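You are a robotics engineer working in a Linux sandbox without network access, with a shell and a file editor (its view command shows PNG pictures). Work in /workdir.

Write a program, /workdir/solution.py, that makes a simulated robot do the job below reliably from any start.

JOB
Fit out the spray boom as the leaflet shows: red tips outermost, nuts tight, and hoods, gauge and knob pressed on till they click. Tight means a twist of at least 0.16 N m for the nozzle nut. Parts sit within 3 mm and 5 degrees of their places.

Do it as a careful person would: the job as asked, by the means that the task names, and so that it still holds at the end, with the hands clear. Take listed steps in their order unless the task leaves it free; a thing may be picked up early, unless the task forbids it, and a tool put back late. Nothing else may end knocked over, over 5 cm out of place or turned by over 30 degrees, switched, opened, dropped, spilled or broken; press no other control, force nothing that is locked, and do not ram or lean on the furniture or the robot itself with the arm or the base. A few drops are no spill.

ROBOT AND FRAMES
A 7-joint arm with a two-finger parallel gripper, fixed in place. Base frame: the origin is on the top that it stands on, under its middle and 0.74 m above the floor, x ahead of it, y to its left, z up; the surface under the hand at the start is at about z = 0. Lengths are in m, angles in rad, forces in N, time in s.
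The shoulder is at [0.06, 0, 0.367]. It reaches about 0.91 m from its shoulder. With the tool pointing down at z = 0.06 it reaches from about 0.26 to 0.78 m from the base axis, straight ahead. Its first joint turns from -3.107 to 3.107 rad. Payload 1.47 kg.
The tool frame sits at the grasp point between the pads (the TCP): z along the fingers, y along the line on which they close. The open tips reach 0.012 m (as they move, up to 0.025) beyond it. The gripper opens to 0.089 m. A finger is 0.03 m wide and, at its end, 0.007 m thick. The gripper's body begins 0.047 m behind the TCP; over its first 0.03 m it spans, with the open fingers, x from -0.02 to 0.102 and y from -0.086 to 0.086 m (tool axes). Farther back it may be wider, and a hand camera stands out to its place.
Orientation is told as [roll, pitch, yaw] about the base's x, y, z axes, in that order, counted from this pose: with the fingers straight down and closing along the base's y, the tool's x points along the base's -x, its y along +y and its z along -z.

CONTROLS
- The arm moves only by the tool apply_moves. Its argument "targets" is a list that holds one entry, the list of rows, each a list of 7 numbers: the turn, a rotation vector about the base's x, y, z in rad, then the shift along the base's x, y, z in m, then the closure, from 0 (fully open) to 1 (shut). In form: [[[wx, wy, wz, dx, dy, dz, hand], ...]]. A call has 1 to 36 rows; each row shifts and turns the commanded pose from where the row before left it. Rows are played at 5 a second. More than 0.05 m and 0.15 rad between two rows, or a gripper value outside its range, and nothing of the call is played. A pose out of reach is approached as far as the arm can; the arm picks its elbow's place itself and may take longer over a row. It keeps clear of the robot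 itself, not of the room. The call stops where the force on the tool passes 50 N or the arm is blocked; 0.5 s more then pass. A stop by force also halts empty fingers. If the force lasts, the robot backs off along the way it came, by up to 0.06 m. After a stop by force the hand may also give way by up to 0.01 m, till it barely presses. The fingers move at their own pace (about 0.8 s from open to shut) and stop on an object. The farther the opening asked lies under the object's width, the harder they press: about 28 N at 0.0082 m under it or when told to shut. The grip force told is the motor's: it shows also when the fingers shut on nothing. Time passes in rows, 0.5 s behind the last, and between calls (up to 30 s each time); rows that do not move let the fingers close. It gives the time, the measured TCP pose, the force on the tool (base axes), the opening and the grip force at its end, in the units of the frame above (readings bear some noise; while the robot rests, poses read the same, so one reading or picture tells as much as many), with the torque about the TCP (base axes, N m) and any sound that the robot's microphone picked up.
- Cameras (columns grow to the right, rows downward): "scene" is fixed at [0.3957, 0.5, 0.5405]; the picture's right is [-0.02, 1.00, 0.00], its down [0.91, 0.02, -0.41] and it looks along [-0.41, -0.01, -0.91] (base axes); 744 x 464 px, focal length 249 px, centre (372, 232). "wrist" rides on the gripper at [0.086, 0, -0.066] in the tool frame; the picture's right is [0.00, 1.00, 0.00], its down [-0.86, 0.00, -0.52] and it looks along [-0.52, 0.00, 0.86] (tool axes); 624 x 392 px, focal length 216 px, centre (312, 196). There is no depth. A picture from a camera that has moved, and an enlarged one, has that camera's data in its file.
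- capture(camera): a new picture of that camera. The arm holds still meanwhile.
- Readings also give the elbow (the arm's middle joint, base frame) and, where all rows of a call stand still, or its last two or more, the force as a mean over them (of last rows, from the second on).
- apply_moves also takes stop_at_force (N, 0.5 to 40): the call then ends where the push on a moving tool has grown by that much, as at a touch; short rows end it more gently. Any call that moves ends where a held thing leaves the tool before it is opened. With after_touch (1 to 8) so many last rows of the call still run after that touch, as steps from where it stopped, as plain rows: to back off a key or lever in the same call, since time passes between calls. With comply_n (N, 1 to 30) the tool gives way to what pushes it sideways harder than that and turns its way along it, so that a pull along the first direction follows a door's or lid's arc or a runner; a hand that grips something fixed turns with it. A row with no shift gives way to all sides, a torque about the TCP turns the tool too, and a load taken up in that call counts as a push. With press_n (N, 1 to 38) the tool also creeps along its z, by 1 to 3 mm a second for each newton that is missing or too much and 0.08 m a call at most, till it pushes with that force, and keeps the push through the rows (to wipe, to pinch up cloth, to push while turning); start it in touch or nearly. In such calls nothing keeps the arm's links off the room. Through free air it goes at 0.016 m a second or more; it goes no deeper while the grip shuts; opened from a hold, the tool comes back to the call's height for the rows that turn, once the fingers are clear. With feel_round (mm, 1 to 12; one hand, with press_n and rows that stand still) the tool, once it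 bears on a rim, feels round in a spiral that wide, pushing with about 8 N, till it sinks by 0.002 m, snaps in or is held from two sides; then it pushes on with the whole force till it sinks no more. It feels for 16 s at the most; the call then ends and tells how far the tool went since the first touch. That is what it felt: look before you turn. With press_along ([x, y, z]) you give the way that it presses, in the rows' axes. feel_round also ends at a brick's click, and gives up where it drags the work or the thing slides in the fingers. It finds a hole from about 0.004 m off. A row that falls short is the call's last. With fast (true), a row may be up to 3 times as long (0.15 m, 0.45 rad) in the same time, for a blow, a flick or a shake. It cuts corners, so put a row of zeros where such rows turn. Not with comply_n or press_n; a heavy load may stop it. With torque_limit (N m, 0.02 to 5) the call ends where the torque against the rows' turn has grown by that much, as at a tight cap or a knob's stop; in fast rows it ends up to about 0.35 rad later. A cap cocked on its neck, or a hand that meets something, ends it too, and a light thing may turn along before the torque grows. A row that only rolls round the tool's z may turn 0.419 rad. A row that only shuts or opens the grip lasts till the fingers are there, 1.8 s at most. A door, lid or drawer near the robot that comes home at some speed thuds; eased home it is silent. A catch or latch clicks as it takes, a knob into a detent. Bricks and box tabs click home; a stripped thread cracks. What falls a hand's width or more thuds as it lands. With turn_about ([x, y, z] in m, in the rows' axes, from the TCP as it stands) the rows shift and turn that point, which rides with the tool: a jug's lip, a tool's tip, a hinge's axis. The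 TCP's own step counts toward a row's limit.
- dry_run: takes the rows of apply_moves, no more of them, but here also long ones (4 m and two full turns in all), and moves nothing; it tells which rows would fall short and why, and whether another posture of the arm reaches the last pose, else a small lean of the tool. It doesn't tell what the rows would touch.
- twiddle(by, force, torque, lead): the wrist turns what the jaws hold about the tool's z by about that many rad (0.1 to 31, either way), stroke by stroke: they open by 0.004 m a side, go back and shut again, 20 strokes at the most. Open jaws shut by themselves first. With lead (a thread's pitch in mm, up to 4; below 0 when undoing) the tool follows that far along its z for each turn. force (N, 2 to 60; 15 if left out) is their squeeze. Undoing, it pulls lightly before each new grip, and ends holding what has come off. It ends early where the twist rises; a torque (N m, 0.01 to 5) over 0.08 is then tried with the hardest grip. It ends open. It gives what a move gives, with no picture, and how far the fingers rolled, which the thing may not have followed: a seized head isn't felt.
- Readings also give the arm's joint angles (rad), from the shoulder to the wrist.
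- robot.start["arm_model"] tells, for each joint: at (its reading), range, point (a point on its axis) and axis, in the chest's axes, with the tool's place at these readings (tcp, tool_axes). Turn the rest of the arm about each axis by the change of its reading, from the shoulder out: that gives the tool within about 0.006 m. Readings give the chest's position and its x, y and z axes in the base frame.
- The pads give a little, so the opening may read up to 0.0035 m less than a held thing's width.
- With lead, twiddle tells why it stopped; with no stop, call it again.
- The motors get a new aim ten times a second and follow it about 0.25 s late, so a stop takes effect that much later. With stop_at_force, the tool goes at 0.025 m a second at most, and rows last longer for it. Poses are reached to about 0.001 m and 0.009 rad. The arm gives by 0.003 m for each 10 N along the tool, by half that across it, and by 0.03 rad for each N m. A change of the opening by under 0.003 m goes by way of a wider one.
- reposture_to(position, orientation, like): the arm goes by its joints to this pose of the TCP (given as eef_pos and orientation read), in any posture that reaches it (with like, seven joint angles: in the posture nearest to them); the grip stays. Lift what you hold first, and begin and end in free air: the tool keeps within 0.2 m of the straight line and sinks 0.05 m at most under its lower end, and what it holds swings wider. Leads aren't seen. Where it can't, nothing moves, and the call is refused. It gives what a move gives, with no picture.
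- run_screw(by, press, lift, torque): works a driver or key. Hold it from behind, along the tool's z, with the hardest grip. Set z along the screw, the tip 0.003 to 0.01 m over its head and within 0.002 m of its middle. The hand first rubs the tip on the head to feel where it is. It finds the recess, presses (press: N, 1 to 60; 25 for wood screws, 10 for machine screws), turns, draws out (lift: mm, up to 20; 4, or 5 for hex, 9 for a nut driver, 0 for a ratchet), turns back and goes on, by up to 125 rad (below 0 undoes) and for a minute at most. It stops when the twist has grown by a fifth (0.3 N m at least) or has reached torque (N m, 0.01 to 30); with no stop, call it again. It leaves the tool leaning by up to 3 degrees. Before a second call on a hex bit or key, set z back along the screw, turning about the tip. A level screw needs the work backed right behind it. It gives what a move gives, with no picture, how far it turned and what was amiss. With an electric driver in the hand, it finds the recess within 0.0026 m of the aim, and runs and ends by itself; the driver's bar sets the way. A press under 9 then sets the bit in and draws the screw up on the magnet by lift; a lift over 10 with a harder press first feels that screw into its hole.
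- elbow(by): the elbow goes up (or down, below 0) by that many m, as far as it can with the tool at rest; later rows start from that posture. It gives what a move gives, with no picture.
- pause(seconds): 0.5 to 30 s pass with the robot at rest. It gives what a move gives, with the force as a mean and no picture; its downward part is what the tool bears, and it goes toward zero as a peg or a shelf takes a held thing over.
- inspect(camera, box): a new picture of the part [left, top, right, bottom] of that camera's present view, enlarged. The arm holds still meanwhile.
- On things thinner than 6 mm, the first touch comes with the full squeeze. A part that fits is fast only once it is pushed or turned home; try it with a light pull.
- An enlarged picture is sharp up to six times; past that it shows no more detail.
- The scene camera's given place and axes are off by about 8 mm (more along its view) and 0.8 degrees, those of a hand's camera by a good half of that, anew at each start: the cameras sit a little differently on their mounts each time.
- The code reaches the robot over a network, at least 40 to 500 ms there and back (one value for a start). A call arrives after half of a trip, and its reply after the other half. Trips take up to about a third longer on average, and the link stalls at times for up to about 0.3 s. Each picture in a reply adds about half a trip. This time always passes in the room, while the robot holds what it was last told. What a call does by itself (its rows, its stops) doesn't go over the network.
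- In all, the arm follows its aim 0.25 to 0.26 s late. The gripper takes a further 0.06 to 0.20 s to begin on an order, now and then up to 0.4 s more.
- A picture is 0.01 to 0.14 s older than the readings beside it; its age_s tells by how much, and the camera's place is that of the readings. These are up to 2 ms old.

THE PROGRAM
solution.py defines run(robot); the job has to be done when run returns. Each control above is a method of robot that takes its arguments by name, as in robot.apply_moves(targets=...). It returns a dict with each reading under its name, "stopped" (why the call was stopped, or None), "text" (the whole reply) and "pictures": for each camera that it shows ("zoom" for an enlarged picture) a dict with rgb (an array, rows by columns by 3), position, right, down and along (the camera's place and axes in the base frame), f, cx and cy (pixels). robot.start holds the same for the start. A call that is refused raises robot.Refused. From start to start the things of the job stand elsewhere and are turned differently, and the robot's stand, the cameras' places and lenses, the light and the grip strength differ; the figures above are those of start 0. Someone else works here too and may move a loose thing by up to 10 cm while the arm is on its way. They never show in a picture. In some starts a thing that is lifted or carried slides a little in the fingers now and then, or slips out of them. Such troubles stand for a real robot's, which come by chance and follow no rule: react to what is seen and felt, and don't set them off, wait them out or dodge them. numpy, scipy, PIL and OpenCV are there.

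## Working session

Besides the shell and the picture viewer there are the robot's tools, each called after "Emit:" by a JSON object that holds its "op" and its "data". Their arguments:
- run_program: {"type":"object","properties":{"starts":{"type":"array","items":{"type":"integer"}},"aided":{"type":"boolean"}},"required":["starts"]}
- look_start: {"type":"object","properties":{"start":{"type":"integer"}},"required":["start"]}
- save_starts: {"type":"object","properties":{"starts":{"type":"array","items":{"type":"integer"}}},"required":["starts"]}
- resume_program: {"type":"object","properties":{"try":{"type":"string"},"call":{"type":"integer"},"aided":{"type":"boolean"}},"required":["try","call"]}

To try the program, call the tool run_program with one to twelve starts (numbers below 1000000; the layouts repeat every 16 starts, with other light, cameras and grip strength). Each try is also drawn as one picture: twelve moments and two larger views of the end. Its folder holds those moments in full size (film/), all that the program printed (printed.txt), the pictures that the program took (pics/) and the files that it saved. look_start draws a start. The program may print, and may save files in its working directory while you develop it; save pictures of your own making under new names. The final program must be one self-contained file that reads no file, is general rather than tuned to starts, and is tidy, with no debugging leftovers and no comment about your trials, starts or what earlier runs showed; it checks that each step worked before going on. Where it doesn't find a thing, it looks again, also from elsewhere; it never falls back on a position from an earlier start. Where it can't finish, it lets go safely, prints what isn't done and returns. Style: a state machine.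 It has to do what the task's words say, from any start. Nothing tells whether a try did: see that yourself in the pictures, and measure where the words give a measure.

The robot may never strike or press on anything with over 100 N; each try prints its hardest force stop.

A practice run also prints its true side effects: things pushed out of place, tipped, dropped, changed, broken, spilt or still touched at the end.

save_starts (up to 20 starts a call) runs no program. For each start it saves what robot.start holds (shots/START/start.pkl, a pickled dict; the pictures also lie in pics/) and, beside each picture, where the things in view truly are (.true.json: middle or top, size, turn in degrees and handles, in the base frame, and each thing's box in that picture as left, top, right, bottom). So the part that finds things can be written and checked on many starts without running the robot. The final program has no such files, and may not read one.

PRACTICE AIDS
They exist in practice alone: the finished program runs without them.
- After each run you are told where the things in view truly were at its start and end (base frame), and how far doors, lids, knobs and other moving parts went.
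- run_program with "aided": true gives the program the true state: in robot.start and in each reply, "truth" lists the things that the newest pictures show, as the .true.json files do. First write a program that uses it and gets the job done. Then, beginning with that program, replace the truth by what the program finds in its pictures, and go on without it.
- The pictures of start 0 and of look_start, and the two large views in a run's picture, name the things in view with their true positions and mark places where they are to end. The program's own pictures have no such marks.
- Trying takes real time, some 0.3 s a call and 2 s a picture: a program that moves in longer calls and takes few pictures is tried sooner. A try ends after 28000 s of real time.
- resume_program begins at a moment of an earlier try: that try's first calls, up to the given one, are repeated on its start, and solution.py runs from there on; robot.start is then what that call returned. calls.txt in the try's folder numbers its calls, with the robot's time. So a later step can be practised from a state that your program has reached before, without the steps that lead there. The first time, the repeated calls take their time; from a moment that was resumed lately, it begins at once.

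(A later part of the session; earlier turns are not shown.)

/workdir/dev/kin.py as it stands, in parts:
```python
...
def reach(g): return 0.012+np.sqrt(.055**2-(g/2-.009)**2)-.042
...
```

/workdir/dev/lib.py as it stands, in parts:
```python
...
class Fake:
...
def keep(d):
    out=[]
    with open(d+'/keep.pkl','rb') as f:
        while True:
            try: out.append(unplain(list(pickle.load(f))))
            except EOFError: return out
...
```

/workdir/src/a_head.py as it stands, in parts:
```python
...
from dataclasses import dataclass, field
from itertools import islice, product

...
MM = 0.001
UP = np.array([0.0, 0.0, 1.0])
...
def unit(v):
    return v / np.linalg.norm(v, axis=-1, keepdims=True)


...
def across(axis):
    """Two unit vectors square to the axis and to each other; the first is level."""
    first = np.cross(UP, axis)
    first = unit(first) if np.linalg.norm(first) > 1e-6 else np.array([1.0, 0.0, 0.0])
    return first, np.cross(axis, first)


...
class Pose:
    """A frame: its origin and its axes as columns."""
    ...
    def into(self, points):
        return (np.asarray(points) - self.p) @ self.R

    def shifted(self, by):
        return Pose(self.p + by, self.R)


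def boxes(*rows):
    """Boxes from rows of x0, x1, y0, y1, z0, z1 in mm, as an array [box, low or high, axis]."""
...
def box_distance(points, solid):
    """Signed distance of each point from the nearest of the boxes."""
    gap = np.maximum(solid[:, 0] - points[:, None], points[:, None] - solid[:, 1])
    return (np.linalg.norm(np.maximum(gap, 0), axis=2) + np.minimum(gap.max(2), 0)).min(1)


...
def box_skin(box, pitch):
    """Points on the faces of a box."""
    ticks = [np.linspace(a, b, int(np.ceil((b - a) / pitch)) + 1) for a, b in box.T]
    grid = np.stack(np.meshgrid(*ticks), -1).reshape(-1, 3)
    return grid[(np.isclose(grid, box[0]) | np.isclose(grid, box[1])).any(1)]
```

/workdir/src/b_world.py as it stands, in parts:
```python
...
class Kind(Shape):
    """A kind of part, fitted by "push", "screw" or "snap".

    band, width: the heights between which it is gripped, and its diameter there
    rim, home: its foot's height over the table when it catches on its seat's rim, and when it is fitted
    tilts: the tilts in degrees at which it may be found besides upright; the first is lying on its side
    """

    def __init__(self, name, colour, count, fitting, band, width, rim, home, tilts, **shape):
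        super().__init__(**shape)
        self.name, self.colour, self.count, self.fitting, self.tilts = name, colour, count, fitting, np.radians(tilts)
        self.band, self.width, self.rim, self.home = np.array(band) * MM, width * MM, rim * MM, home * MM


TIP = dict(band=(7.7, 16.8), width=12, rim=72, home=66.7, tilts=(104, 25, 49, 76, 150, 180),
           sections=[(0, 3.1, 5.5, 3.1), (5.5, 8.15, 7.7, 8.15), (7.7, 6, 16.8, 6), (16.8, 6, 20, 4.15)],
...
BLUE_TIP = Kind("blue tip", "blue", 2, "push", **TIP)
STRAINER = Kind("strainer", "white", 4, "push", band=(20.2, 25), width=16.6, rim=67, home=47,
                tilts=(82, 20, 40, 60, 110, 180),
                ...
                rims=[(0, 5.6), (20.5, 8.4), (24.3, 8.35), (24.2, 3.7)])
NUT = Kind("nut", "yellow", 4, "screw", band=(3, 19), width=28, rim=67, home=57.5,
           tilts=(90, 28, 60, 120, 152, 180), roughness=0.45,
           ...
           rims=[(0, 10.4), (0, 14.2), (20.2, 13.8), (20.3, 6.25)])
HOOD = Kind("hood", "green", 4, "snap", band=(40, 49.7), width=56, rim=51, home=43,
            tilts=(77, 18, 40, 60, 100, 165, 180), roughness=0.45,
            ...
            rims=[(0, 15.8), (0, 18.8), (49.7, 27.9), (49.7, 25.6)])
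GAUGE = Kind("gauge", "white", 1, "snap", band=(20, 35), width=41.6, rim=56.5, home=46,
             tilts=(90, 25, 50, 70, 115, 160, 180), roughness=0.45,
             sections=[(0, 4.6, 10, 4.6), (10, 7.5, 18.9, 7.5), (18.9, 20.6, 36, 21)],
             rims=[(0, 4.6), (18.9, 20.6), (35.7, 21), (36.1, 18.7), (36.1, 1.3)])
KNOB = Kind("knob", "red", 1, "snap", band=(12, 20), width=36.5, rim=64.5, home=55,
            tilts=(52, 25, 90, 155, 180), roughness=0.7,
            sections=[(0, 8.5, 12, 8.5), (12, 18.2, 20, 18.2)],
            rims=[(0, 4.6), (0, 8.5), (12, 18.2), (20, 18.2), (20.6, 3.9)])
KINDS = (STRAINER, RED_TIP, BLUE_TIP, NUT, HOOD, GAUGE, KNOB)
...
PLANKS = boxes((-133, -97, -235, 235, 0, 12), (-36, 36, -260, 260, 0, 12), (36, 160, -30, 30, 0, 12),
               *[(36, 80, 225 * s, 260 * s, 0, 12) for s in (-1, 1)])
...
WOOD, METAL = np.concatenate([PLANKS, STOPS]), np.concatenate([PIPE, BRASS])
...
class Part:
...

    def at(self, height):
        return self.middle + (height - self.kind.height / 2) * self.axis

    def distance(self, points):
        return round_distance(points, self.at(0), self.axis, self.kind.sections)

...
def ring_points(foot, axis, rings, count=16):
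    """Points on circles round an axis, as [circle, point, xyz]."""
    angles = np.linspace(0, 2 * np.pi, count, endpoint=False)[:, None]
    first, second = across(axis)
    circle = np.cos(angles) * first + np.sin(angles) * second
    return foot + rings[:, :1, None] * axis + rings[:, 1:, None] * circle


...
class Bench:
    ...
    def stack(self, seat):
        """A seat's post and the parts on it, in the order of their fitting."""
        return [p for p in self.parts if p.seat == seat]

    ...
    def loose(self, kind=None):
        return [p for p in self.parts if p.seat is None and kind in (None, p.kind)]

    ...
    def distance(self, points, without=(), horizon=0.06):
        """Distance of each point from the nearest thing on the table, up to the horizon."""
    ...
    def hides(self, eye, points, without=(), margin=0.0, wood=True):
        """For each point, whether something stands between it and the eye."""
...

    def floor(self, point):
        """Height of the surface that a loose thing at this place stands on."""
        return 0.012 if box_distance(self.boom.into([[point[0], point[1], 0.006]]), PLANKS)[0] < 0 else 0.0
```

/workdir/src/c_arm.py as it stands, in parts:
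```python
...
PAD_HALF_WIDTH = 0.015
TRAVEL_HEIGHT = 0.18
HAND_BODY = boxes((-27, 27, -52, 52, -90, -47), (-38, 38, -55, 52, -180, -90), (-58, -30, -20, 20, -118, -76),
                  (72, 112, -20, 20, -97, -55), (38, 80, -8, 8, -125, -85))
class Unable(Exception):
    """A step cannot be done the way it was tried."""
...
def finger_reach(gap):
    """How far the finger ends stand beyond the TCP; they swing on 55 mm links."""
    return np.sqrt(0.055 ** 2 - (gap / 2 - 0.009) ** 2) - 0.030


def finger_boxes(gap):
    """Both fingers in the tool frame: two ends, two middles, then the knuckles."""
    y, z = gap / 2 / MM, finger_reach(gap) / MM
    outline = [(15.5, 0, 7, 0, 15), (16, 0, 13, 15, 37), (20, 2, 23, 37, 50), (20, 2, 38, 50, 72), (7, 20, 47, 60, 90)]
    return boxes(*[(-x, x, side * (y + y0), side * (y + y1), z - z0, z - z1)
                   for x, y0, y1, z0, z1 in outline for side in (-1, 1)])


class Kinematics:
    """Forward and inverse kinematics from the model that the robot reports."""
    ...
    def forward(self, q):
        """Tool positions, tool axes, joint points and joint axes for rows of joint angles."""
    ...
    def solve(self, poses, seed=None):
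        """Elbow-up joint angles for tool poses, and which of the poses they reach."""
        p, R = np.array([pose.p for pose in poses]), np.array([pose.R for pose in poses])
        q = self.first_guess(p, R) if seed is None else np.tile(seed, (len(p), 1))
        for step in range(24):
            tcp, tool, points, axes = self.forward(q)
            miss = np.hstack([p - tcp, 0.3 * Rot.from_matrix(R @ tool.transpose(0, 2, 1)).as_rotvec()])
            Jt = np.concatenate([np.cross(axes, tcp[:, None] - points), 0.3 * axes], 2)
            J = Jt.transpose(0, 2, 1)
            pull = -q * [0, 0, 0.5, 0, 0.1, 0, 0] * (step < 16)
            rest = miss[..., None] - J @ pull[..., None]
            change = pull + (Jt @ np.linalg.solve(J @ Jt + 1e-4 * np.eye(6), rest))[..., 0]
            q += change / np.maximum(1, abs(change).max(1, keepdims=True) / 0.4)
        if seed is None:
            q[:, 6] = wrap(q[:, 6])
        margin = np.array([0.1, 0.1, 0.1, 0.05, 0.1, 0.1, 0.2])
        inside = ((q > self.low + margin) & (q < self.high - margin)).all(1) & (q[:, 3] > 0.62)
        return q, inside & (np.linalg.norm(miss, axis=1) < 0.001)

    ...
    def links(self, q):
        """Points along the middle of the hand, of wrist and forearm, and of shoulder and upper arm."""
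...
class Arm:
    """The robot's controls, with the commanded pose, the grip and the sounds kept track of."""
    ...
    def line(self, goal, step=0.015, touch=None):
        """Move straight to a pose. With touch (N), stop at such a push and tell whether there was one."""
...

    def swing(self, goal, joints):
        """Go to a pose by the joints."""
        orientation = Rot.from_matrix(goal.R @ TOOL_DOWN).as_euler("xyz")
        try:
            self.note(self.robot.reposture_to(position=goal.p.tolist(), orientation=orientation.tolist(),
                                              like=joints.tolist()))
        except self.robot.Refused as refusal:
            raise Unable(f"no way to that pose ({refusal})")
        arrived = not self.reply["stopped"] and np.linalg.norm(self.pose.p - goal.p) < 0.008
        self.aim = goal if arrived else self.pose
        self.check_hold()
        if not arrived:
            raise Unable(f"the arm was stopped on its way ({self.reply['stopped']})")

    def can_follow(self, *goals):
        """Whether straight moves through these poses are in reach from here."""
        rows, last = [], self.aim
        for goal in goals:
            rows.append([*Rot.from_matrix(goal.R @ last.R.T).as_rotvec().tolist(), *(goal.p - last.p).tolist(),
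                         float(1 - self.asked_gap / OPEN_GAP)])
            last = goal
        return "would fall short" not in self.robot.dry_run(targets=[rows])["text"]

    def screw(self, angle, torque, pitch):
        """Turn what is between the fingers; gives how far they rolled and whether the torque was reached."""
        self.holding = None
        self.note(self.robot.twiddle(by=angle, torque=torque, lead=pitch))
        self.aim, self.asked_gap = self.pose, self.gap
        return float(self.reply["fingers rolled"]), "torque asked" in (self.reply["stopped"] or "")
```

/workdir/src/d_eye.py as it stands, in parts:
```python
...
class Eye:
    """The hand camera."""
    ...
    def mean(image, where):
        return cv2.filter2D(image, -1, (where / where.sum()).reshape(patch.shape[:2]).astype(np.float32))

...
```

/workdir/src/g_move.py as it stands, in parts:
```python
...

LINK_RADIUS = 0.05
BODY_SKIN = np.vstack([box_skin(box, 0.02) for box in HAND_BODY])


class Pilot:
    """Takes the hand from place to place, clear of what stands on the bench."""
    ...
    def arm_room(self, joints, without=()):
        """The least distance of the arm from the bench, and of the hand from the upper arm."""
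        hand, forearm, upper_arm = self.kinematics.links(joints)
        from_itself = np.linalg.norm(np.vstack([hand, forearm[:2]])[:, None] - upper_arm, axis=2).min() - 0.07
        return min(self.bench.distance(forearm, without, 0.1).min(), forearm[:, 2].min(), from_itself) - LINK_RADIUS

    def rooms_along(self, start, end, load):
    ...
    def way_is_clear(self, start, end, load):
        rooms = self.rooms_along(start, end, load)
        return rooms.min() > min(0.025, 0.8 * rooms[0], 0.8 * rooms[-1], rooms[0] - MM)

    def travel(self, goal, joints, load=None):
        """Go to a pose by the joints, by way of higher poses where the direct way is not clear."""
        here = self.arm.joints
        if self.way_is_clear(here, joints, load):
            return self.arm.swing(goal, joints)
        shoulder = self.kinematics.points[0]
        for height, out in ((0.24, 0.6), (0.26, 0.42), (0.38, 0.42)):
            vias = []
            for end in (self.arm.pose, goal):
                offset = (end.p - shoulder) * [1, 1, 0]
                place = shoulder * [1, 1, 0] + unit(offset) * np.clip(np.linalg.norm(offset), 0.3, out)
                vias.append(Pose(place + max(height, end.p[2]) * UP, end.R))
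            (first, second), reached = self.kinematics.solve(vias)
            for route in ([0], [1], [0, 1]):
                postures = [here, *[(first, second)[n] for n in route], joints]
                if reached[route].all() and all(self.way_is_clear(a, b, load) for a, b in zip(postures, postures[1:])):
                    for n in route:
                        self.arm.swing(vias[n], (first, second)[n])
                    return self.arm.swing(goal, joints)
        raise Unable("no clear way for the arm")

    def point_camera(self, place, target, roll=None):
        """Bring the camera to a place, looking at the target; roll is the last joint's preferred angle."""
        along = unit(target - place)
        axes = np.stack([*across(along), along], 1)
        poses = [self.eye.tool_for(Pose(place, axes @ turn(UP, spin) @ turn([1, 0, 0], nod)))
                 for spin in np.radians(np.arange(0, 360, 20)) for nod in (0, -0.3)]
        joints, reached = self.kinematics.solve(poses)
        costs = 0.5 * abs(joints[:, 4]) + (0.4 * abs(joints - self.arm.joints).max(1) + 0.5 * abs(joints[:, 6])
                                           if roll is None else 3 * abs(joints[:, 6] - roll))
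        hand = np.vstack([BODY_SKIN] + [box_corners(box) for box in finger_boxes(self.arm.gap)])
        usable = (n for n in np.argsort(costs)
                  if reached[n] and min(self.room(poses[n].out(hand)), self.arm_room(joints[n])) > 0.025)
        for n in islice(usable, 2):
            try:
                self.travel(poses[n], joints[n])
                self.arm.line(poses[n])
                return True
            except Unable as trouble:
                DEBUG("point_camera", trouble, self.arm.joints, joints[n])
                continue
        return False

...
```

View /workdir/v/a.png

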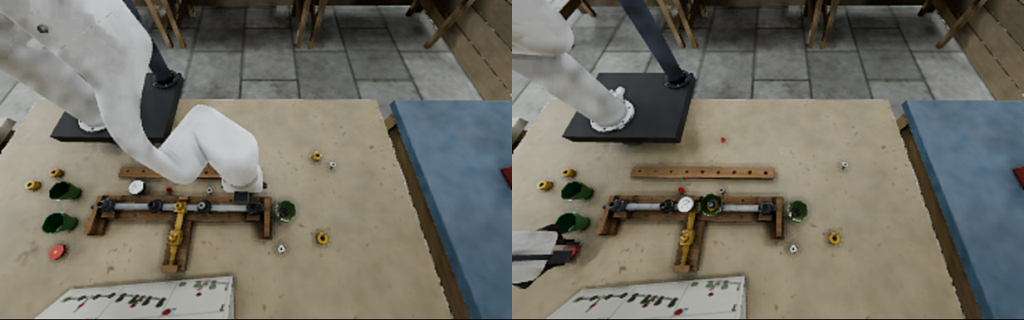

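```bash
cd /workdir; python - <<'E'
import re
def sub(f,a,b,n=1):
    s=open(f).read(); assert a in s,(f,a); open(f,'w').write(s.replace(a,b,n))
# --- kinds: several grip bands
f='src/b_world.py'
sub(f,'''    band, width: the heights between which it is gripped, and its diameter there
''','''    bands: where it can be gripped, each as two heights and the diameter; only the first serves for fitting
''')
sub(f,'''    def __init__(self, name, colour, count, fitting, band, width, rim, home, tilts, **shape):''','''    def __init__(self, name, colour, count, fitting, bands, rim, home, tilts, **shape):''')
sub(f,'''        self.band, self.width, self.rim, self.home = np.array(band) * MM, width * MM, rim * MM, home * MM''','''        self.bands, self.rim, self.home = np.array(bands) * MM, rim * MM, home * MM''')
sub(f,'band=(7.7, 16.8), width=12','bands=[(7.7, 16.8, 12)]')
sub(f,'band=(20.2, 25), width=16.6','bands=[(20.2, 25, 16.6), (1, 18, 11.2)]')
sub(f,'band=(3, 19), width=28','bands=[(2, 20, 28)]')
sub(f,'band=(40, 49.7), width=56','bands=[(40, 49.7, 56), (0, 12, 38)]')
sub(f,'band=(20, 35), width=41.6','bands=[(20, 35, 41.6)]')
sub(f,'band=(12, 20), width=36.5','bands=[(12, 20, 36.5), (0, 12, 17)]')
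sub(f,'''    def floor(self, point):
        """Height of the surface that a loose thing at this place stands on."""
        return 0.012 if box_distance(self.boom.into([[point[0], point[1], 0.006]]), PLANKS)[0] < 0 else 0.0
''','''    def floors(self, part):
        """The heights at which a loose part may be borne where it is."""
        heights = np.arange(0.006, 0.046, 0.006)
        column = self.boom.into(part.middle * [1, 1, 0] + np.outer(heights - MM, UP))
        widened = np.concatenate([WOOD, METAL]) + np.outer([-1, 1], [1, 1, 0]) * part.kind.span
        return [0.0, *heights[box_distance(column, widened) < 0]]
''')
sub(f,'''    def at(self, height):
''','''    def shifted(self, by):
        return Part(self.kind, self.middle + by, self.axis)

    def at(self, height):
''')
# --- arm
f='src/c_arm.py'
sub(f,'''        margin = np.array([0.1, 0.1, 0.1, 0.05, 0.1, 0.1, 0.2])''','''        margin = np.array([0.1, 0.1, 0.1, 0.15, 0.1, 0.1, 0.2])''')
sub(f,'''        """Go to a pose by the joints."""
''','''        """Go to a pose by the joints; tells whether the robot took the order."""
''')
sub(f,'''        except self.robot.Refused as refusal:
            raise Unable(f"no way to that pose ({refusal})")
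''','''        except self.robot.Refused:
            DEBUG("refused", self.joints, joints)
            return False
''')
sub(f,'''            raise Unable(f"the arm was stopped on its way ({self.reply['stopped']})")
''','''            raise Unable(f"the arm was stopped on its way ({self.reply['stopped']})")
        return True
''')
sub(f,"TRAVEL_HEIGHT = 0.18\n","")
# --- pilot
f='src/g_move.py'
s=open(f).read()
a=s.index('    def travel('); b=s.index('    def point_camera')
s=s[:a]+'''    def swing(self, goal, joints):
        """Go to a pose by the joints or, if that is refused, by straight moves along the same way."""
        if not self.arm.swing(goal, joints):
            postures = np.linspace(self.arm.joints, joints, 2 + int(abs(joints - self.arm.joints).max() / 0.4))
            tcps, tools, _, _ = self.kinematics.forward(postures)
            for pose in [*map(Pose, tcps[1:-1], tools[1:-1]), goal]:
                self.arm.line(pose, step=0.03)

    def raised(self, pose, joints, height, farthest):
        """A pose at least this high and at an easy distance from the shoulder, with its joints; None if out of reach."""
        foot = self.kinematics.points[0] * [1, 1, 0]
        offset = pose.p * [1, 1, 0] - foot
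        out = np.clip(np.linalg.norm(offset), min(0.3, 1.25 * height), farthest)
        pose = Pose(foot + out * unit(offset) + max(height, pose.p[2]) * UP, pose.R)
        (joints,), (reached,) = self.kinematics.solve([pose], joints)
        return (pose, joints) if reached else None

    def travel(self, goal, joints, load=None):
        """Go to a pose by the joints, by way of higher poses where the direct way is not clear."""
        here = self.arm.joints
        if self.way_is_clear(here, joints, load):
            return self.swing(goal, joints)
        for height, farthest in ((0.18, 0.7), (0.24, 0.6), (0.26, 0.42), (0.38, 0.42), (0.45, 0.52)):
            first, second = (self.raised(*end, height, farthest) for end in ((self.arm.pose, here), (goal, joints)))
            for vias in filter(all, ([first], [second], [first, second])):
                postures = [here, *(posture for _, posture in vias), joints]
                if all(self.way_is_clear(a, b, load) for a, b in zip(postures, postures[1:])):
                    for via in vias:
                        self.swing(*via)
                    return self.swing(goal, joints)
        raise Unable("no clear way for the arm")

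'''+s[b:]
s=s.replace('''        costs = 0.5 * abs(joints[:, 4]) + (0.4 * abs(joints - self.arm.joints).max(1) + 0.5 * abs(joints[:, 6])
                                           if roll is None else 3 * abs(joints[:, 6] - roll))
''','''        costs = abs(joints) @ AWKWARDNESS + (0.4 * abs(joints - self.arm.joints).max(1) + 0.4 * abs(joints[:, 6])
                                             if roll is None else 3 * abs(joints[:, 6] - roll))
''').replace('''LINK_RADIUS = 0.05
''','''LINK_RADIUS = 0.05
AWKWARDNESS = np.array([0, 0, 0.6, 0, 0.4, 0, 0.1])     # for each joint, of one rad out of its middle
''').replace('''        return min(self.bench.distance(forearm, without, 0.1).min(), forearm[:, 2].min(), from_itself) - LINK_RADIUS
''','''        from_bench = self.bench.distance(np.vstack([forearm, upper_arm[3:]]), without, 0.1).min()
        return min(from_bench, forearm[:, 2].min(), from_itself) - LINK_RADIUS
''')
open(f,'w').write(s)
E
cat > src/i_plan.py <<'E'


# ---------------------------------------------------------------- planning grips

HOVER = 0.05
SLANTS = np.radians(sorted(range(-174, 181, 6), key=abs))


@dataclass
class Hold:
    """A way to have a part between the fingers."""
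    part: Part      # in the tool frame
    width: float
    cost: float = 0.0


@dataclass
class Stance:
    """Where the hand takes or leaves a part, and how far it is open there."""
    pose: Pose
    opening: float
    cost: float


@cache
def holds(kind, band, slant):
    """The sound holds on one of a kind's bands with its axis at this slant to the fingers, the best first."""
    low, high, width = kind.bands[band]
    axis = np.array([np.sin(slant), 0, -np.cos(slant)])
    end = finger_reach(width)
    contact = np.linspace(low, high, 19)[:, None] * axis
    rings = np.vstack([np.linspace(*section.reshape(2, 2), 8) for section in kind.sections])
    flanges = ring_points(np.zeros(3), axis, rings, 90).reshape(-1, 3)
    flanges = flanges[flanges[:, 1] > width / 2 + 0.4 * MM]

    def inset(points):
        return np.minimum(PAD_HALF_WIDTH - abs(points[:, 0]), end - points[:, 2])

    found = []
    for aside in (0, 6, -6, 11, -11, 14, -14):
        sound = []
        for depth in np.arange(-4, 14, 0.5):
            foot = np.array([aside * MM, 0, end - depth * MM]) - contact.mean(0)
            gripped = np.clip(inset(contact) / (0.1 * width), 0, 1).mean() * (high - low)
            if gripped > MM + 0.08 * width and (inset(foot + flanges) < -1.2 * MM).all():
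                cost = 2 * max(0, 1 - gripped / min(high - low, 0.012)) + 0.04 * abs(aside) + 0.01 * depth
                sound.append(Hold(Part(kind, foot + kind.height / 2 * axis, axis), width, cost))
        if sound:
            best = np.argmin([hold.cost for hold in sound])
            found += [sound[n] for n in sorted({0, best // 2, best})]
    return sorted(found, key=lambda hold: hold.cost)


@cache
def hand_skins(gap):
    """Points on the hand, from the finger ends back, each lot with the room that it needs."""
    fingers = finger_boxes(gap)
    return [(np.vstack([box_skin(box, pitch * MM) for box in solid]), margin * MM)
            for solid, pitch, margin in ((fingers[:2], 4, 1.5), (fingers[2:], 8, 3), (HAND_BODY, 12, 6))]


def way_out(pose):
    """The steepest way up on which open fingers pass the part between them."""
    closing = pose.R[:, 1]
    return unit(UP - closing[2] * closing)


def tool_round(part, held, spin):
    """The tool's axes that bring a held part's axis onto a given part's, spun about it."""
    first, second = across(part.axis)
    closing = np.cos(spin) * first + np.sin(spin) * second
    own = unit(np.array([0, 1, 0]) - held.axis[1] * held.axis)
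    return (np.stack([part.axis, closing, np.cross(part.axis, closing)], 1)
            @ np.stack([held.axis, own, np.cross(held.axis, own)]))


class Planner:
    """Chooses how to hold a part, so that it can be both taken where it is and left where it is to go."""

    def __init__(self, pilot):
        self.pilot, self.bench, self.kinematics = pilot, pilot.bench, pilot.kinematics
        self.failed = []    # tool poses at which something went wrong

    def postures(self, part, held):
        """The tool's axes at which the arm reaches a part, each with joints and cost, the best first."""
        axes = [tool_round(part, held, spin) for spin in np.radians(np.arange(0, 360, 12))]
        poses = [Pose(part.middle - R @ held.middle, R) for R in axes if R[2, 2] < 0.05 and abs(R[2, 1]) < 0.6]
        if not poses:
            return []
        joints, reached = self.kinematics.solve(poses + [pose.shifted(HOVER * UP) for pose in poses])
        low, high = np.split(joints, 2)
        usable = reached.reshape(2, -1).all(0) & (abs(high - low).max(1) < 0.7)
        return sorted(((pose.R, q, abs(q) @ AWKWARDNESS + 1 + pose.R[2, 2] + 2 * abs(pose.R[2, 1]))
                       for pose, q, use in zip(poses, low, usable) if use), key=lambda posture: posture[2])

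    def spare_room(self, pose, gap, without):
        """By how much the hand is farther from the things on the bench than it has to be."""
        skins = [(pose.out(skin), margin) for skin, margin in hand_skins(round(gap, 3))]
        if any(skin[:, 2].min() < margin for skin, margin in skins):
            return -1.0
        spare = np.inf
        for skin, margin in skins:
            spare = min(spare, self.bench.distance(skin, without, 0.02).min() - margin)
            if spare < 0:
                break
        return spare

    def stance(self, part, hold, postures=None):
        """The best stance for having a part, held in this way, at its pose; None if there is none."""
        best = None
        for R, joints, cost in self.postures(part, hold.part) if postures is None else postures:
            if best and cost > best.cost:
                break
            pose = Pose(part.middle - R @ hold.part.middle, R)
            cost += 1.5 * sum(np.linalg.norm(pose.p - other.p) < 0.04 and np.trace(R.T @ other.R) > 2.8
                              for other in self.failed)
            options = []
            for play, risk in ((0.012, 0), (0.006, 0.5)):
                spare = self.spare_room(pose, hold.width + play, [part])
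                if spare > 0:
                    options.append((risk + 1.5 * max(0, 1 - spare / 0.007), hold.width + play))
                if spare > 0.007:
                    break
            if options and self.pilot.arm_room(joints, [part]) > 0.008:
                camera = pose.out(self.pilot.eye.mount.p) + HOVER * UP
                cost += min(options)[0] + self.bench.hides(camera, part.skin()[::4] + 2 * MM * UP, [part, *self.bench.stack(part.seat)]).mean()
                if best is None or cost < best.cost:
                    best = Stance(pose, min(options)[1], cost)
        return best

    def plan(self, part, goal, bands=(0,)):
        """The hold and the stance for picking that best get a part to its goal; None if there are none."""
        best, least = None, np.inf
        for slant, band in product(SLANTS, bands):
            options = [hold for hold in holds(part.kind, band, slant) if 3 * abs(slant) + 2 * hold.cost + 0.7 < least]
            picks = options and self.postures(part, options[0].part)
            places = picks and self.postures(goal, options[0].part)
            for hold in options if places else ():
                if 3 * abs(slant) + 2 * hold.cost + 0.7 > least:
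                    break
                pick = self.stance(part, hold, picks)
                place = pick and self.stance(goal, hold, places)
                if place and (cost := 2 * abs(slant) + hold.cost + pick.cost + place.cost) < least:
                    best, least = (hold, pick), cost
        DEBUG("plan", part.kind.name, least)
        return best
E
sed -i 's/^from itertools import islice, product/from functools import cache\nfrom itertools import islice, product/' src/a_head.py
python --version
cat > dev/t11.py <<'E'
from lib import *
DEBUG=lambda *a:None
import builtins
def setup(d):
    n=int(d.split('start')[1]); K=keep(d); B=K[0][2]
    r=Fake(n); arm=Arm(r); eye=Eye(r,arm); pil=Pilot(arm,eye,B,Kinematics(r.start)); return B,pil,Planner(pil)
def goal(B,k,seat): return Part(k,B.seat(seat,max(k.home,k.rim-.012)+k.height/2),seat=seat)
def show(r):
    if not r: return 'NONE'
    h,s=r; a=h.part.axis
    return f"slant {np.degrees(np.arctan2(a[0],-a[2])):.0f} foot {(h.part.at(0)-[0,0,finger_reach(h.width)]).round(4)*1e3} hc {h.cost:.2f} lean {np.degrees(np.arccos(-s.pose.R[2,2])):.0f} play {(s.opening-h.width)*1e3:.0f} cost {s.cost:.2f}"
if __name__=='__main__':
  for k in KINDS: h=holds(k,0,0.)[0]; print(k.name,len(holds(k,0,0.)),(h.part.at(0)[2]-finger_reach(h.width))*1e3,h.cost)
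  for d in sorted(glob.glob('runs/013_*')):
    B,pil,P=setup(d); T=[]
    for p in B.loose():
        seat={GAUGE:'tee',KNOB:'tap'}.get(p.kind,'nozzle %d'%np.random.randint(1,5))
        t=time.time(); r=P.plan(p,goal(B,p.kind,seat)); t=time.time()-t; T.append(t)
        if not r or r[1].cost>.9 or abs(r[0].part.axis[0])>.01: print(d[9:],p.kind.name,p.middle.round(3),show(r),round(t,1))
    print(d,np.median(T),max(T))
E
python dev/t11.py 2>&1 | grep -v '# plan'
```

```text
Python 3.13.15
strainer 7 26.600000000000005 -0.04
red tip 7 16.25 -0.04
blue tip 7 16.25 -0.04
nut 7 15.0 -0.04
hood 7 48.849999999999994 -0.04
gauge 7 31.500000000000007 -0.04
knob 7 20.000000000000004 -0.04
start0 gauge [0.275 0.131 0.018] slant -6 foot [ 2.9  0.  31.3] hc -0.04 lean 6 play 12 cost 0.01 0.2
start0 blue tip [0.279 0.462 0.01 ] slant 0 foot [ 0.   0.  16.2] hc -0.04 lean 0 play 12 cost 0.95 0.4
start0 nut [ 0.225 -0.164  0.011] slant -6 foot [ 1.1  0.  14.9] hc -0.04 lean 6 play 12 cost 0.03 0.3
start0 hood [ 0.293 -0.088  0.025] slant -6 foot [ 4.7  0.  48.6] hc -0.04 lean 6 play 12 cost 0.02 0.0
start0 strainer [0.187 0.744 0.013] slant -12 foot [ 4.7  0.  26.1] hc -0.04 lean 12 play 12 cost 0.33 0.1
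start0 nut [0.409 0.68  0.011] slant -12 foot [ 2.3  0.  14.8] hc -0.04 lean 12 play 12 cost 0.34 0.1
runs/013_start0 0.08636331558227539 0.36048388481140137
start19 strainer [0.391 0.245 0.013] slant -6 foot [ 2.4  0.  26.5] hc -0.04 lean 6 play 12 cost 0.02 0.0
start19 red tip [ 0.153 -0.093  0.01 ] slant -36 foot [ 7.2  0.  13.9] hc -0.04 lean 36 play 12 cost 1.59 0.5
start19 blue tip [ 0.212 -0.096  0.01 ] slant -18 foot [ 9.8  0.  15.7] hc 0.20 lean 18 play 12 cost 0.72 0.1
start19 nut [0.495 0.175 0.011] slant -6 foot [ 1.1  0.  14.9] hc -0.04 lean 6 play 12 cost 0.81 0.3
start19 strainer [0.601 0.247 0.013] slant 0 foot [ 0.   0.  26.6] hc -0.04 lean 0 play 12 cost 0.91 0.1
start19 nut [ 0.088 -0.152  0.011] slant -24 foot [ 4.5  0.  14. ] hc -0.04 lean 24 play 12 cost 0.10 0.1
start19 hood [ 0.181 -0.21   0.025] slant -6 foot [ 4.7  0.  48.6] hc -0.04 lean 6 play 12 cost 0.03 0.0
start19 hood [0.691 0.326 0.025] slant -6 foot [ 4.7  0.  48.6] hc -0.04 lean 6 play 12 cost 0.17 0.0
start19 hood [0.778 0.227 0.025] slant -12 foot [ 9.3  0.  47.9] hc 0.04 lean 12 play 12 cost 0.32 0.1
runs/013_start19 0.045195937156677246 0.5141017436981201
start36 red tip [ 0.277 -0.119  0.01 ] slant -6 foot [ 1.3  0.  16.2] hc -0.04 lean 6 play 12 cost 0.23 0.1
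start36 blue tip [ 0.18 -0.21  0.01] slant -6 foot [ 1.3  0.  16.2] hc -0.04 lean 6 play 12 cost 0.09 0.0
start36 nut [ 0.096 -0.223  0.011] slant -6 foot [ 1.1  0.  14.9] hc -0.04 lean 6 play 12 cost 0.81 0.1
start36 hood [-0.015 -0.197  0.025] slant -12 foot [ 9.3  0.  47.9] hc 0.04 lean 12 play 12 cost 0.04 0.1
start36 nut [ 0.769 -0.183  0.011] slant -6 foot [ 1.1  0.  14.9] hc -0.04 lean 6 play 12 cost 0.26 0.0
runs/013_start36 0.032508254051208496 0.09958720207214355
start37 knob [ 0.269 -0.108  0.01 ] slant -6 foot [ 1.7  0.  19.9] hc -0.04 lean 6 play 12 cost 0.02 0.0
start37 blue tip [ 0.207 -0.166  0.01 ] slant -12 foot [ 2.5  0.  16. ] hc -0.04 lean 12 play 12 cost 0.06 0.1
start37 nut [ 0.127 -0.19   0.011] slant -12 foot [ 2.3  0.  14.8] hc -0.04 lean 12 play 12 cost 0.06 0.1
start37 nut [0.799 0.171 0.011] slant -12 foot [ 2.3  0.  14.8] hc -0.04 lean 12 play 12 cost 0.33 0.1
runs/013_start37 0.029630541801452637 0.20494794845581055
start38 red tip [0.205 0.045 0.01 ] slant -24 foot [ 5.   0.  15.2] hc -0.04 lean 24 play 12 cost 0.09 0.1
start38 knob [ 0.201 -0.17   0.01 ] slant -12 foot [ 3.3  0.  19.7] hc -0.04 lean 12 play 12 cost 0.05 0.1
start38 red tip [ 0.373 -0.024  0.01 ] slant 0 foot [ 0.   0.  16.2] hc -0.04 lean 0 play 12 cost 0.96 0.1
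start38 blue tip [0.403 0.007 0.01 ] slant 0 foot [ 0.   0.  16.2] hc -0.04 lean 0 play 12 cost 0.97 0.1
start38 nut [0.785 0.016 0.011] slant -6 foot [ 1.1  0.  14.9] hc -0.04 lean 6 play 12 cost 0.24 0.0
start38 nut [0.798 0.138 0.011] slant -12 foot [ 2.3  0.  14.8] hc -0.04 lean 12 play 12 cost 0.33 0.1
runs/013_start38 0.03706562519073486 0.13887453079223633
start41 strainer [0.366 0.294 0.013] slant -12 foot [ 4.7  0.  26.1] hc -0.04 lean 12 play 12 cost 0.03 0.1
start41 red tip [ 0.151 -0.066  0.01 ] NONE 0.9
start41 knob [ 0.229 -0.17   0.01 ] slant -6 foot [ 1.7  0.  19.9] hc -0.04 lean 6 play 12 cost 0.44 0.1
start41 red tip [0.461 0.199 0.01 ] slant 0 foot [ 0.   0.  16.2] hc -0.04 lean 0 play 12 cost 0.92 0.1
start41 hood [ 0.061 -0.239  0.025] slant -12 foot [ 9.3  0.  47.9] hc 0.04 lean 12 play 12 cost 0.02 0.1
start41 blue tip [0.475 0.398 0.01 ] slant -12 foot [ 2.5  0.  16. ] hc -0.04 lean 12 play 12 cost 0.03 0.1
start41 blue tip [ 0.197 -0.246  0.01 ] slant -12 foot [ 2.5  0.  16. ] hc -0.04 lean 12 play 12 cost 0.05 0.1
start41 hood [0.782 0.311 0.025] NONE 0.1
runs/013_start41 0.05078840255737305 0.8712198734283447
start43 strainer [0.268 0.092 0.013] slant -6 foot [ 2.4  0.  26.5] hc -0.04 lean 6 play 12 cost 0.05 0.0
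start43 red tip [ 0.173 -0.194  0.01 ] slant -6 foot [ 1.3  0.  16.2] hc -0.04 lean 6 play 12 cost 0.05 0.0
start43 nut [0.251 0.171 0.011] slant 0 foot [ 0.  0. 15.] hc -0.04 lean 0 play 12 cost 0.94 0.1
start43 hood [ 0.22  -0.125  0.025] slant -12 foot [ 9.3  0.  47.9] hc 0.04 lean 12 play 12 cost 0.04 0.1
runs/013_start43 0.02667415142059326 0.12943220138549805
start46 strainer [ 0.196 -0.029  0.013] slant -24 foot [ 9.2  0.  24.6] hc -0.04 lean 24 play 12 cost 0.12 0.1
start46 blue tip [0.231 0.027 0.01 ] slant -18 foot [ 3.8  0.  15.7] hc -0.04 lean 18 play 12 cost 0.07 0.1
start46 blue tip [ 0.359 -0.036  0.01 ] slant 0 foot [ 0.   0.  16.2] hc -0.04 lean 0 play 12 cost 0.91 0.1
start46 red tip [ 0.017 -0.214  0.01 ] slant -12 foot [ 2.5  0.  16. ] hc -0.04 lean 12 play 12 cost 0.03 0.1
runs/013_start46 0.026592493057250977 0.12012100219726562
```

```bash
cd /workdir; cat > dev/ed.py <<'E'
def sub(f,a,b,n=1):
    import glob
    f=glob.glob(f'/workdir/src/{f}*')[0] if len(f)==1 else f
    s=open(f).read(); assert a in s,(f,a); open(f,'w').write(s.replace(a,b,n))
def cut(f,a,b,new):
    import glob
    f=glob.glob(f'/workdir/src/{f}*')[0] if len(f)==1 else f
    s=open(f).read(); i=s.index(a); j=s.index(b,i+1) if b else len(s); open(f,'w').write(s[:i]+new+s[j:])
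E
cd dev; python - <<'E'
from ed import *
sub('i','inset(contact) /','inset(foot + contact) /')
sub('i','cost := 2 * abs(slant) + hold.cost','cost := 3 * abs(slant) + hold.cost')
sub('i','3 * abs(slant) + 2 * hold.cost + 0.7 < least','3 * abs(slant) + hold.cost + 0.3 < least')
sub('i','3 * abs(slant) + 2 * hold.cost + 0.7 > least','3 * abs(slant) + hold.cost + 0.3 > least')
sub('i','sorted(range(-174, 181, 6), key=abs)','sorted(range(180, -180, -6), key=abs)')
E
cd ..; python dev/t11.py 2>&1 | grep -v '# plan'
```

```text
strainer 21 18.600000000000005 0.043804692454026926
red tip 21 9.250000000000002 0.5343859649122809
blue tip 21 9.250000000000002 0.5343859649122809
nut 21 6.000000000000005 0.05
hood 15 34.35 0.105
gauge 15 20.500000000000004 0.07
knob 15 8.500000000000007 0.07932588320115412
start0 gauge [0.275 0.131 0.018] slant -6 foot [ 2.9  0.  20.3] hc 0.07 lean 6 play 12 cost 0.25 0.4
start0 nut [ 0.225 -0.164  0.011] slant -6 foot [1.1 0.  5.9] hc 0.05 lean 6 play 12 cost 0.02 0.4
start0 hood [ 0.293 -0.088  0.025] slant -6 foot [ 4.7  0.  34.1] hc 0.10 lean 6 play 12 cost 0.02 0.1
start0 strainer [0.187 0.744 0.013] slant 12 foot [-4.7  0.  18.1] hc 0.04 lean 12 play 12 cost 0.03 0.1
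start0 nut [0.409 0.68  0.011] slant 12 foot [-2.3  0.   6.3] hc 0.04 lean 12 play 12 cost 0.04 0.1
runs/013_start0 0.10134756565093994 0.4194149971008301
start19 red tip [ 0.153 -0.093  0.01 ] slant -36 foot [ 7.2  0.  10.4] hc 1.28 lean 36 play 12 cost 1.79 1.4
start19 blue tip [ 0.212 -0.096  0.01 ] slant -18 foot [17.8  0.  11.2] hc 1.59 lean 18 play 12 cost 0.40 0.7
start19 strainer [0.71  0.203 0.013] slant -6 foot [ 2.4  0.  18.5] hc 0.04 lean 6 play 12 cost 0.01 0.1
start19 nut [ 0.088 -0.152  0.011] slant -24 foot [4.5 0.  5.5] hc 0.04 lean 24 play 12 cost 0.10 0.1
start19 hood [ 0.173 -0.311  0.025] slant -6 foot [ 4.7  0.  34.1] hc 0.10 lean 6 play 12 cost 0.02 0.1
start19 hood [ 0.181 -0.21   0.025] slant -6 foot [ 4.7  0.  34.1] hc 0.10 lean 6 play 12 cost 0.04 0.1
start19 hood [0.778 0.227 0.025] slant 12 foot [-9.3  0.  33.4] hc 0.10 lean 12 play 12 cost 0.02 0.1
runs/013_start19 0.07154989242553711 1.3592407703399658
start36 red tip [ 0.277 -0.119  0.01 ] slant -6 foot [1.3 0.  9.7] hc 0.63 lean 6 play 12 cost 0.30 0.1
start36 blue tip [ 0.18 -0.21  0.01] slant -6 foot [1.3 0.  9.7] hc 0.63 lean 6 play 12 cost 0.19 0.1
start36 nut [ 0.096 -0.223  0.011] slant -6 foot [7.1 0.  5.9] hc 0.29 lean 6 play 12 cost 0.06 0.1
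start36 hood [-0.015 -0.197  0.025] slant -12 foot [ 9.3  0.  33.4] hc 0.10 lean 12 play 12 cost 0.04 0.1
start36 nut [ 0.769 -0.183  0.011] slant 6 foot [-1.1  0.   5.9] hc 0.05 lean 6 play 12 cost 0.02 0.0
runs/013_start36 0.03352653980255127 0.692641019821167
start37 knob [ 0.269 -0.108  0.01 ] slant -6 foot [1.7 0.  8.4] hc 0.08 lean 6 play 12 cost 0.09 0.1
start37 blue tip [ 0.207 -0.166  0.01 ] slant -12 foot [ 2.5  0.  10. ] hc 0.73 lean 12 play 12 cost 0.08 0.1
start37 nut [ 0.127 -0.19   0.011] slant -12 foot [2.3 0.  6.3] hc 0.04 lean 12 play 12 cost 0.06 0.1
start37 nut [0.799 0.171 0.011] slant -12 foot [2.3 0.  6.3] hc 0.04 lean 12 play 12 cost 0.33 0.1
runs/013_start37 0.03407108783721924 0.14549779891967773
start38 red tip [0.205 0.045 0.01 ] slant -24 foot [ 5.   0.  10.2] hc 0.92 lean 24 play 12 cost 0.09 0.1
start38 knob [ 0.201 -0.17   0.01 ] slant -12 foot [3.3 0.  8.2] hc 0.08 lean 12 play 12 cost 0.05 0.1
start38 nut [0.785 0.016 0.011] slant 6 foot [-1.1  0.   5.9] hc 0.05 lean 6 play 12 cost 0.02 0.0
start38 nut [0.798 0.138 0.011] slant -12 foot [2.3 0.  6.3] hc 0.04 lean 12 play 12 cost 0.33 0.1
runs/013_start38 0.03452134132385254 0.24992918968200684
start41 strainer [0.366 0.294 0.013] slant -12 foot [ 4.7  0.  18.1] hc 0.04 lean 12 play 12 cost 0.03 0.1
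start41 red tip [ 0.151 -0.066  0.01 ] NONE 1.1
start41 knob [ 0.229 -0.17   0.01 ] slant -6 foot [-4.3  0.   8.4] hc 0.32 lean 6 play 12 cost 0.32 0.2
start41 hood [ 0.061 -0.239  0.025] slant -6 foot [ 4.7  0.  34.1] hc 0.10 lean 6 play 12 cost 0.01 0.1
start41 blue tip [ 0.197 -0.246  0.01 ] slant -12 foot [ 2.5  0.  10. ] hc 0.73 lean 12 play 12 cost 0.05 0.1
start41 hood [0.782 0.311 0.025] slant 18 foot [-13.9   0.   32.7] hc 0.10 lean 18 play 12 cost 0.08 0.1
runs/013_start41 0.03316998481750488 1.0996479988098145
start43 strainer [0.268 0.092 0.013] slant -6 foot [ 2.4  0.  18.5] hc 0.04 lean 6 play 12 cost 0.14 0.1
start43 red tip [ 0.173 -0.194  0.01 ] slant -6 foot [1.3 0.  9.7] hc 0.63 lean 6 play 12 cost 0.04 0.0
start43 hood [ 0.22  -0.125  0.025] slant -12 foot [ 9.3  0.  33.4] hc 0.10 lean 12 play 12 cost 0.05 0.1
runs/013_start43 0.026457548141479492 0.14271235466003418
start46 strainer [ 0.196 -0.029  0.013] slant -24 foot [ 9.2  0.  16.6] hc 0.04 lean 24 play 12 cost 0.13 0.1
start46 blue tip [0.231 0.027 0.01 ] slant -18 foot [ 3.8  0.  10.2] hc 0.82 lean 18 play 12 cost 0.08 0.1
start46 red tip [ 0.017 -0.214  0.01 ] slant -12 foot [ 2.5  0.  10. ] hc 0.73 lean 12 play 12 cost 0.03 0.1
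runs/013_start46 0.031551480293273926 0.13462018966674805
```

```bash
cd /workdir; cat > dev/t12.py <<'E'
from t11 import *
B,pil,P=setup('runs/013_start41')
p=min(B.loose(),key=lambda p:np.linalg.norm(p.middle-[.151,-.066,0]))
print([(q.kind.name,q.middle.round(3)) for q in B.loose() if np.linalg.norm(q.middle-p.middle)<.2], B.boom.p,B.boom.yaw)
for s in (-42,-36,-30,-24,-18,18,24,30,36,42,48,54):
    H=holds(p.kind,0,np.radians(s)); po=P.postures(p,H[0].part)
    print(s,len(H),len(po))
    for R,q,c in po[:5]:
        sp=[P.spare_room(Pose(p.middle-R@h.part.middle,R),.018,[p]) for h in H]
        hand,fore,up=pil.kinematics.links(q)
        print('   ',q.round(2),round(c,2),'spare',round(max(sp),4),np.argmax(sp),'arm',round(pil.arm_room(q),3), 'self',round(np.linalg.norm(np.vstack([hand, fore[:2]])[:, None] - up, axis=2).min(),3))
E
python dev/t12.py
```

```text
[('red tip', array([ 0.151, -0.066,  0.01 ])), ('knob', array([ 0.229, -0.17 ,  0.01 ])), ('hood', array([ 0.061, -0.239,  0.025])), ('blue tip', array([ 0.197, -0.246,  0.01 ]))] [0.3965 0.0714 0.    ] -0.7859520547115846
-42 6 12
    [-0.69  0.39  0.01  2.78  0.05  0.7   0.  ] 0.28 spare -0.0091 2 arm 0.05 self 0.267
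    [-0.57  0.39 -0.01  2.78 -0.05  0.7  -0.  ] 0.28 spare -0.003 5 arm 0.05 self 0.267
    [-0.81  0.39  0.02  2.79  0.15  0.69  0.01] 0.33 spare -0.0146 2 arm 0.05 self 0.265
    [-0.44  0.39 -0.02  2.79 -0.15  0.69 -0.01] 0.33 spare -0.016 5 arm 0.05 self 0.265
    [-0.94  0.38  0.04  2.81  0.25  0.68  0.  ] 0.38 spare -0.0193 5 arm 0.05 self 0.262
-36 18 10
    [-0.69  0.36  0.01  2.84  0.05  0.58  0.  ] 0.22 spare -0.005 6 arm 0.05 self 0.264
    [-0.57  0.36 -0.01  2.84 -0.05  0.58 -0.  ] 0.22 spare -0.0027 12 arm 0.05 self 0.264
    [-0.81  0.35  0.03  2.85  0.16  0.57  0.  ] 0.27 spare -0.0119 6 arm 0.05 self 0.262
    [-0.45  0.35 -0.03  2.85 -0.16  0.57 -0.  ] 0.27 spare -0.0 17 arm 0.05 self 0.262
    [-0.93  0.35  0.05  2.86  0.28  0.56 -0.  ] 0.33 spare -0.0184 4 arm 0.05 self 0.259
-30 18 4
    [-0.68  0.29  0.01  2.94  0.07  0.44 -0.  ] 0.17 spare -0.0058 13 arm 0.05 self 0.246
    [-0.58  0.29 -0.01  2.94 -0.07  0.44  0.  ] 0.17 spare -0.0025 0 arm 0.05 self 0.246
    [-0.79  0.28  0.04  2.94  0.2   0.44 -0.01] 0.24 spare -0.0129 13 arm 0.05 self 0.244
    [-0.47  0.28 -0.04  2.94 -0.21  0.44  0.01] 0.24 spare -0.0028 15 arm 0.05 self 0.244
-24 18 0
-18 19 0
18 19 0
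24 18 0
30 18 0
36 18 0
42 6 0
48 6 0
54 5 0
```

```bash
cd /workdir/dev; python - <<'E'
from ed import *
sub('c','''            pull = -q * [0, 0, 0.5, 0, 0.1, 0, 0] * (step < 16)
''','''            pull = -q * [0, 0, 0.5, 0, 0.1, 0, 0]
            pull[:, 6] = 2 * (np.clip(q[:, 6], -2.6, 2.6) - q[:, 6])
            pull *= step < 16
''')
E
cd ..; python dev/t12.py | tail -32;  python dev/t11.py 2>&1 | grep -v '# plan' | grep -v 'slant -\?6\|slant -\?12'
```

```text
[('red tip', array([ 0.151, -0.066,  0.01 ])), ('knob', array([ 0.229, -0.17 ,  0.01 ])), ('hood', array([ 0.061, -0.239,  0.025])), ('blue tip', array([ 0.197, -0.246,  0.01 ]))] [0.3965 0.0714 0.    ] -0.7859520547115846
-42 6 12
    [-0.69  0.39  0.01  2.78  0.05  0.7   0.  ] 0.28 spare -0.0091 2 arm 0.05 self 0.267
    [-0.57  0.39 -0.01  2.78 -0.05  0.7  -0.  ] 0.28 spare -0.003 5 arm 0.05 self 0.267
    [-0.81  0.39  0.02  2.79  0.15  0.69  0.01] 0.33 spare -0.0146 2 arm 0.05 self 0.265
    [-0.44  0.39 -0.02  2.79 -0.15  0.69 -0.01] 0.33 spare -0.016 5 arm 0.05 self 0.265
    [-0.94  0.38  0.04  2.81  0.25  0.68  0.  ] 0.38 spare -0.0193 5 arm 0.05 self 0.262
-36 18 10
    [-0.69  0.36  0.01  2.84  0.05  0.58  0.  ] 0.22 spare -0.005 6 arm 0.05 self 0.264
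    [-0.57  0.36 -0.01  2.84 -0.05  0.58 -0.  ] 0.22 spare -0.0027 12 arm 0.05 self 0.264
    [-0.81  0.35  0.03  2.85  0.16  0.57  0.  ] 0.27 spare -0.0119 6 arm 0.05 self 0.262
    [-0.45  0.35 -0.03  2.85 -0.16  0.57 -0.  ] 0.27 spare -0.0 17 arm 0.05 self 0.262
    [-0.93  0.35  0.05  2.86  0.28  0.56 -0.  ] 0.33 spare -0.0184 4 arm 0.05 self 0.259
-30 18 4
    [-0.68  0.29  0.01  2.94  0.07  0.44 -0.  ] 0.17 spare -0.0058 13 arm 0.05 self 0.246
    [-0.58  0.29 -0.01  2.94 -0.07  0.44  0.  ] 0.17 spare -0.0025 0 arm 0.05 self 0.246
    [-0.79  0.28  0.04  2.94  0.2   0.44 -0.01] 0.24 spare -0.0129 13 arm 0.05 self 0.244
    [-0.47  0.28 -0.04  2.94 -0.21  0.44  0.01] 0.24 spare -0.0028 15 arm 0.05 self 0.244
-24 18 0
-18 19 0
18 19 0
24 18 0
30 18 0
36 18 0
42 6 0
48 6 0
54 5 0
strainer 21 18.600000000000005 0.043804692454026926
red tip 21 9.250000000000002 0.5343859649122809
blue tip 21 9.250000000000002 0.5343859649122809
nut 21 6.000000000000005 0.05
hood 15 34.35 0.105
gauge 15 20.500000000000004 0.07
knob 15 8.500000000000007 0.07932588320115412
runs/013_start0 0.09550821781158447 0.4040396213531494
start19 red tip [ 0.153 -0.093  0.01 ] slant -36 foot [ 7.2  0.  10.4] hc 1.28 lean 36 play 12 cost 1.79 1.6
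start19 blue tip [ 0.212 -0.096  0.01 ] slant -18 foot [17.8  0.  11.2] hc 1.59 lean 18 play 12 cost 0.40 0.6
start19 nut [ 0.088 -0.152  0.011] slant -24 foot [4.5 0.  5.5] hc 0.04 lean 24 play 12 cost 0.10 0.1
runs/013_start19 0.07555615901947021 1.5716547966003418
runs/013_start36 0.04690289497375488 0.7224950790405273
runs/013_start37 0.03461134433746338 0.5255341529846191
start38 red tip [0.205 0.045 0.01 ] slant -24 foot [ 5.   0.  10.2] hc 0.92 lean 24 play 12 cost 0.09 0.1
runs/013_start38 0.03527367115020752 0.2703268527984619
start41 red tip [ 0.151 -0.066  0.01 ] NONE 1.3
start41 hood [0.782 0.311 0.025] slant 18 foot [-13.9   0.   32.7] hc 0.10 lean 18 play 12 cost 0.08 0.1
runs/013_start41 0.03273963928222656 1.3238520622253418
runs/013_start43 0.02902686595916748 0.15630650520324707
start46 strainer [ 0.196 -0.029  0.013] slant -24 foot [ 9.2  0.  16.6] hc 0.04 lean 24 play 12 cost 0.13 0.1
start46 blue tip [0.231 0.027 0.01 ] slant -18 foot [ 3.8  0.  10.2] hc 0.82 lean 18 play 12 cost 0.08 0.1
runs/013_start46 0.03350222110748291 0.1490185260772705
```

```bash
cd /workdir; cat > dev/t13.py <<'E'
from t11 import *
B,pil,P=setup('runs/013_start41')
p=min(B.loose(),key=lambda p:np.linalg.norm(p.middle-[.151,-.066,0]))
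for s in (42,):
    H=holds(p.kind,0,np.radians(s)); held=H[0].part
    axes = [tool_round(p, held, spin) for spin in np.radians(np.arange(0, 360, 12))]
    poses = [Pose(p.middle - R @ held.middle, R) for R in axes]
    q,ok=pil.kinematics.solve(poses); q2,ok2=pil.kinematics.solve([x.shifted(.05*UP) for x in poses])
    for a,b,c,d,x in zip(q,ok,q2,ok2,poses):
        if x.R[:,2]@unit(np.array([-.09,.066,0]))>.3: print(a.round(2),b,c.round(2),d,round(P.spare_room(x,.018,[p]),4))
E
python dev/t13.py
```

```text
[-1.94  0.48  0.6   2.88 -0.15  0.59 -2.71] True [-1.34  0.1   0.2   2.92  0.36  0.84 -3.05] False -0.019
[-1.78  0.48  0.57  2.84 -0.2   0.64 -2.74] True [-1.29  0.12  0.25  2.89  0.26  0.86 -3.05] False -0.019
[-1.63  0.47  0.55  2.81 -0.27  0.68 -2.76] True [-1.22  0.14  0.29  2.86  0.15  0.87 -3.05] False -0.0189
[-1.5   0.47  0.53  2.78 -0.34  0.72 -2.78] True [-1.15  0.15  0.32  2.84  0.06  0.88 -3.06] False -0.0152
[-1.37  0.47  0.52  2.77 -0.41  0.75 -2.8 ] True [-1.06  0.16  0.35  2.83 -0.04  0.89 -3.07] False -0.0097
[ 0.11  0.47 -0.52  2.77  0.41  0.75  2.8 ] True [-0.2   0.16 -0.35  2.83  0.03  0.89  3.07] False -0.0045
[ 0.24  0.47 -0.53  2.79  0.33  0.72  2.78] True [-0.11  0.15 -0.32  2.84 -0.06  0.88  3.06] False -0.0117
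[ 0.37  0.47 -0.55  2.81  0.26  0.68  2.76] True [-0.04  0.14 -0.29  2.86 -0.15  0.87  3.05] False -0.0117
[ 0.52  0.48 -0.57  2.84  0.2   0.64  2.74] True [ 0.03  0.12 -0.25  2.89 -0.26  0.85  3.05] False -0.0117
[ 0.68  0.48 -0.6   2.88  0.15  0.59  2.71] True [ 0.08  0.1  -0.2   2.92 -0.37  0.84  3.05] False -0.0017
```

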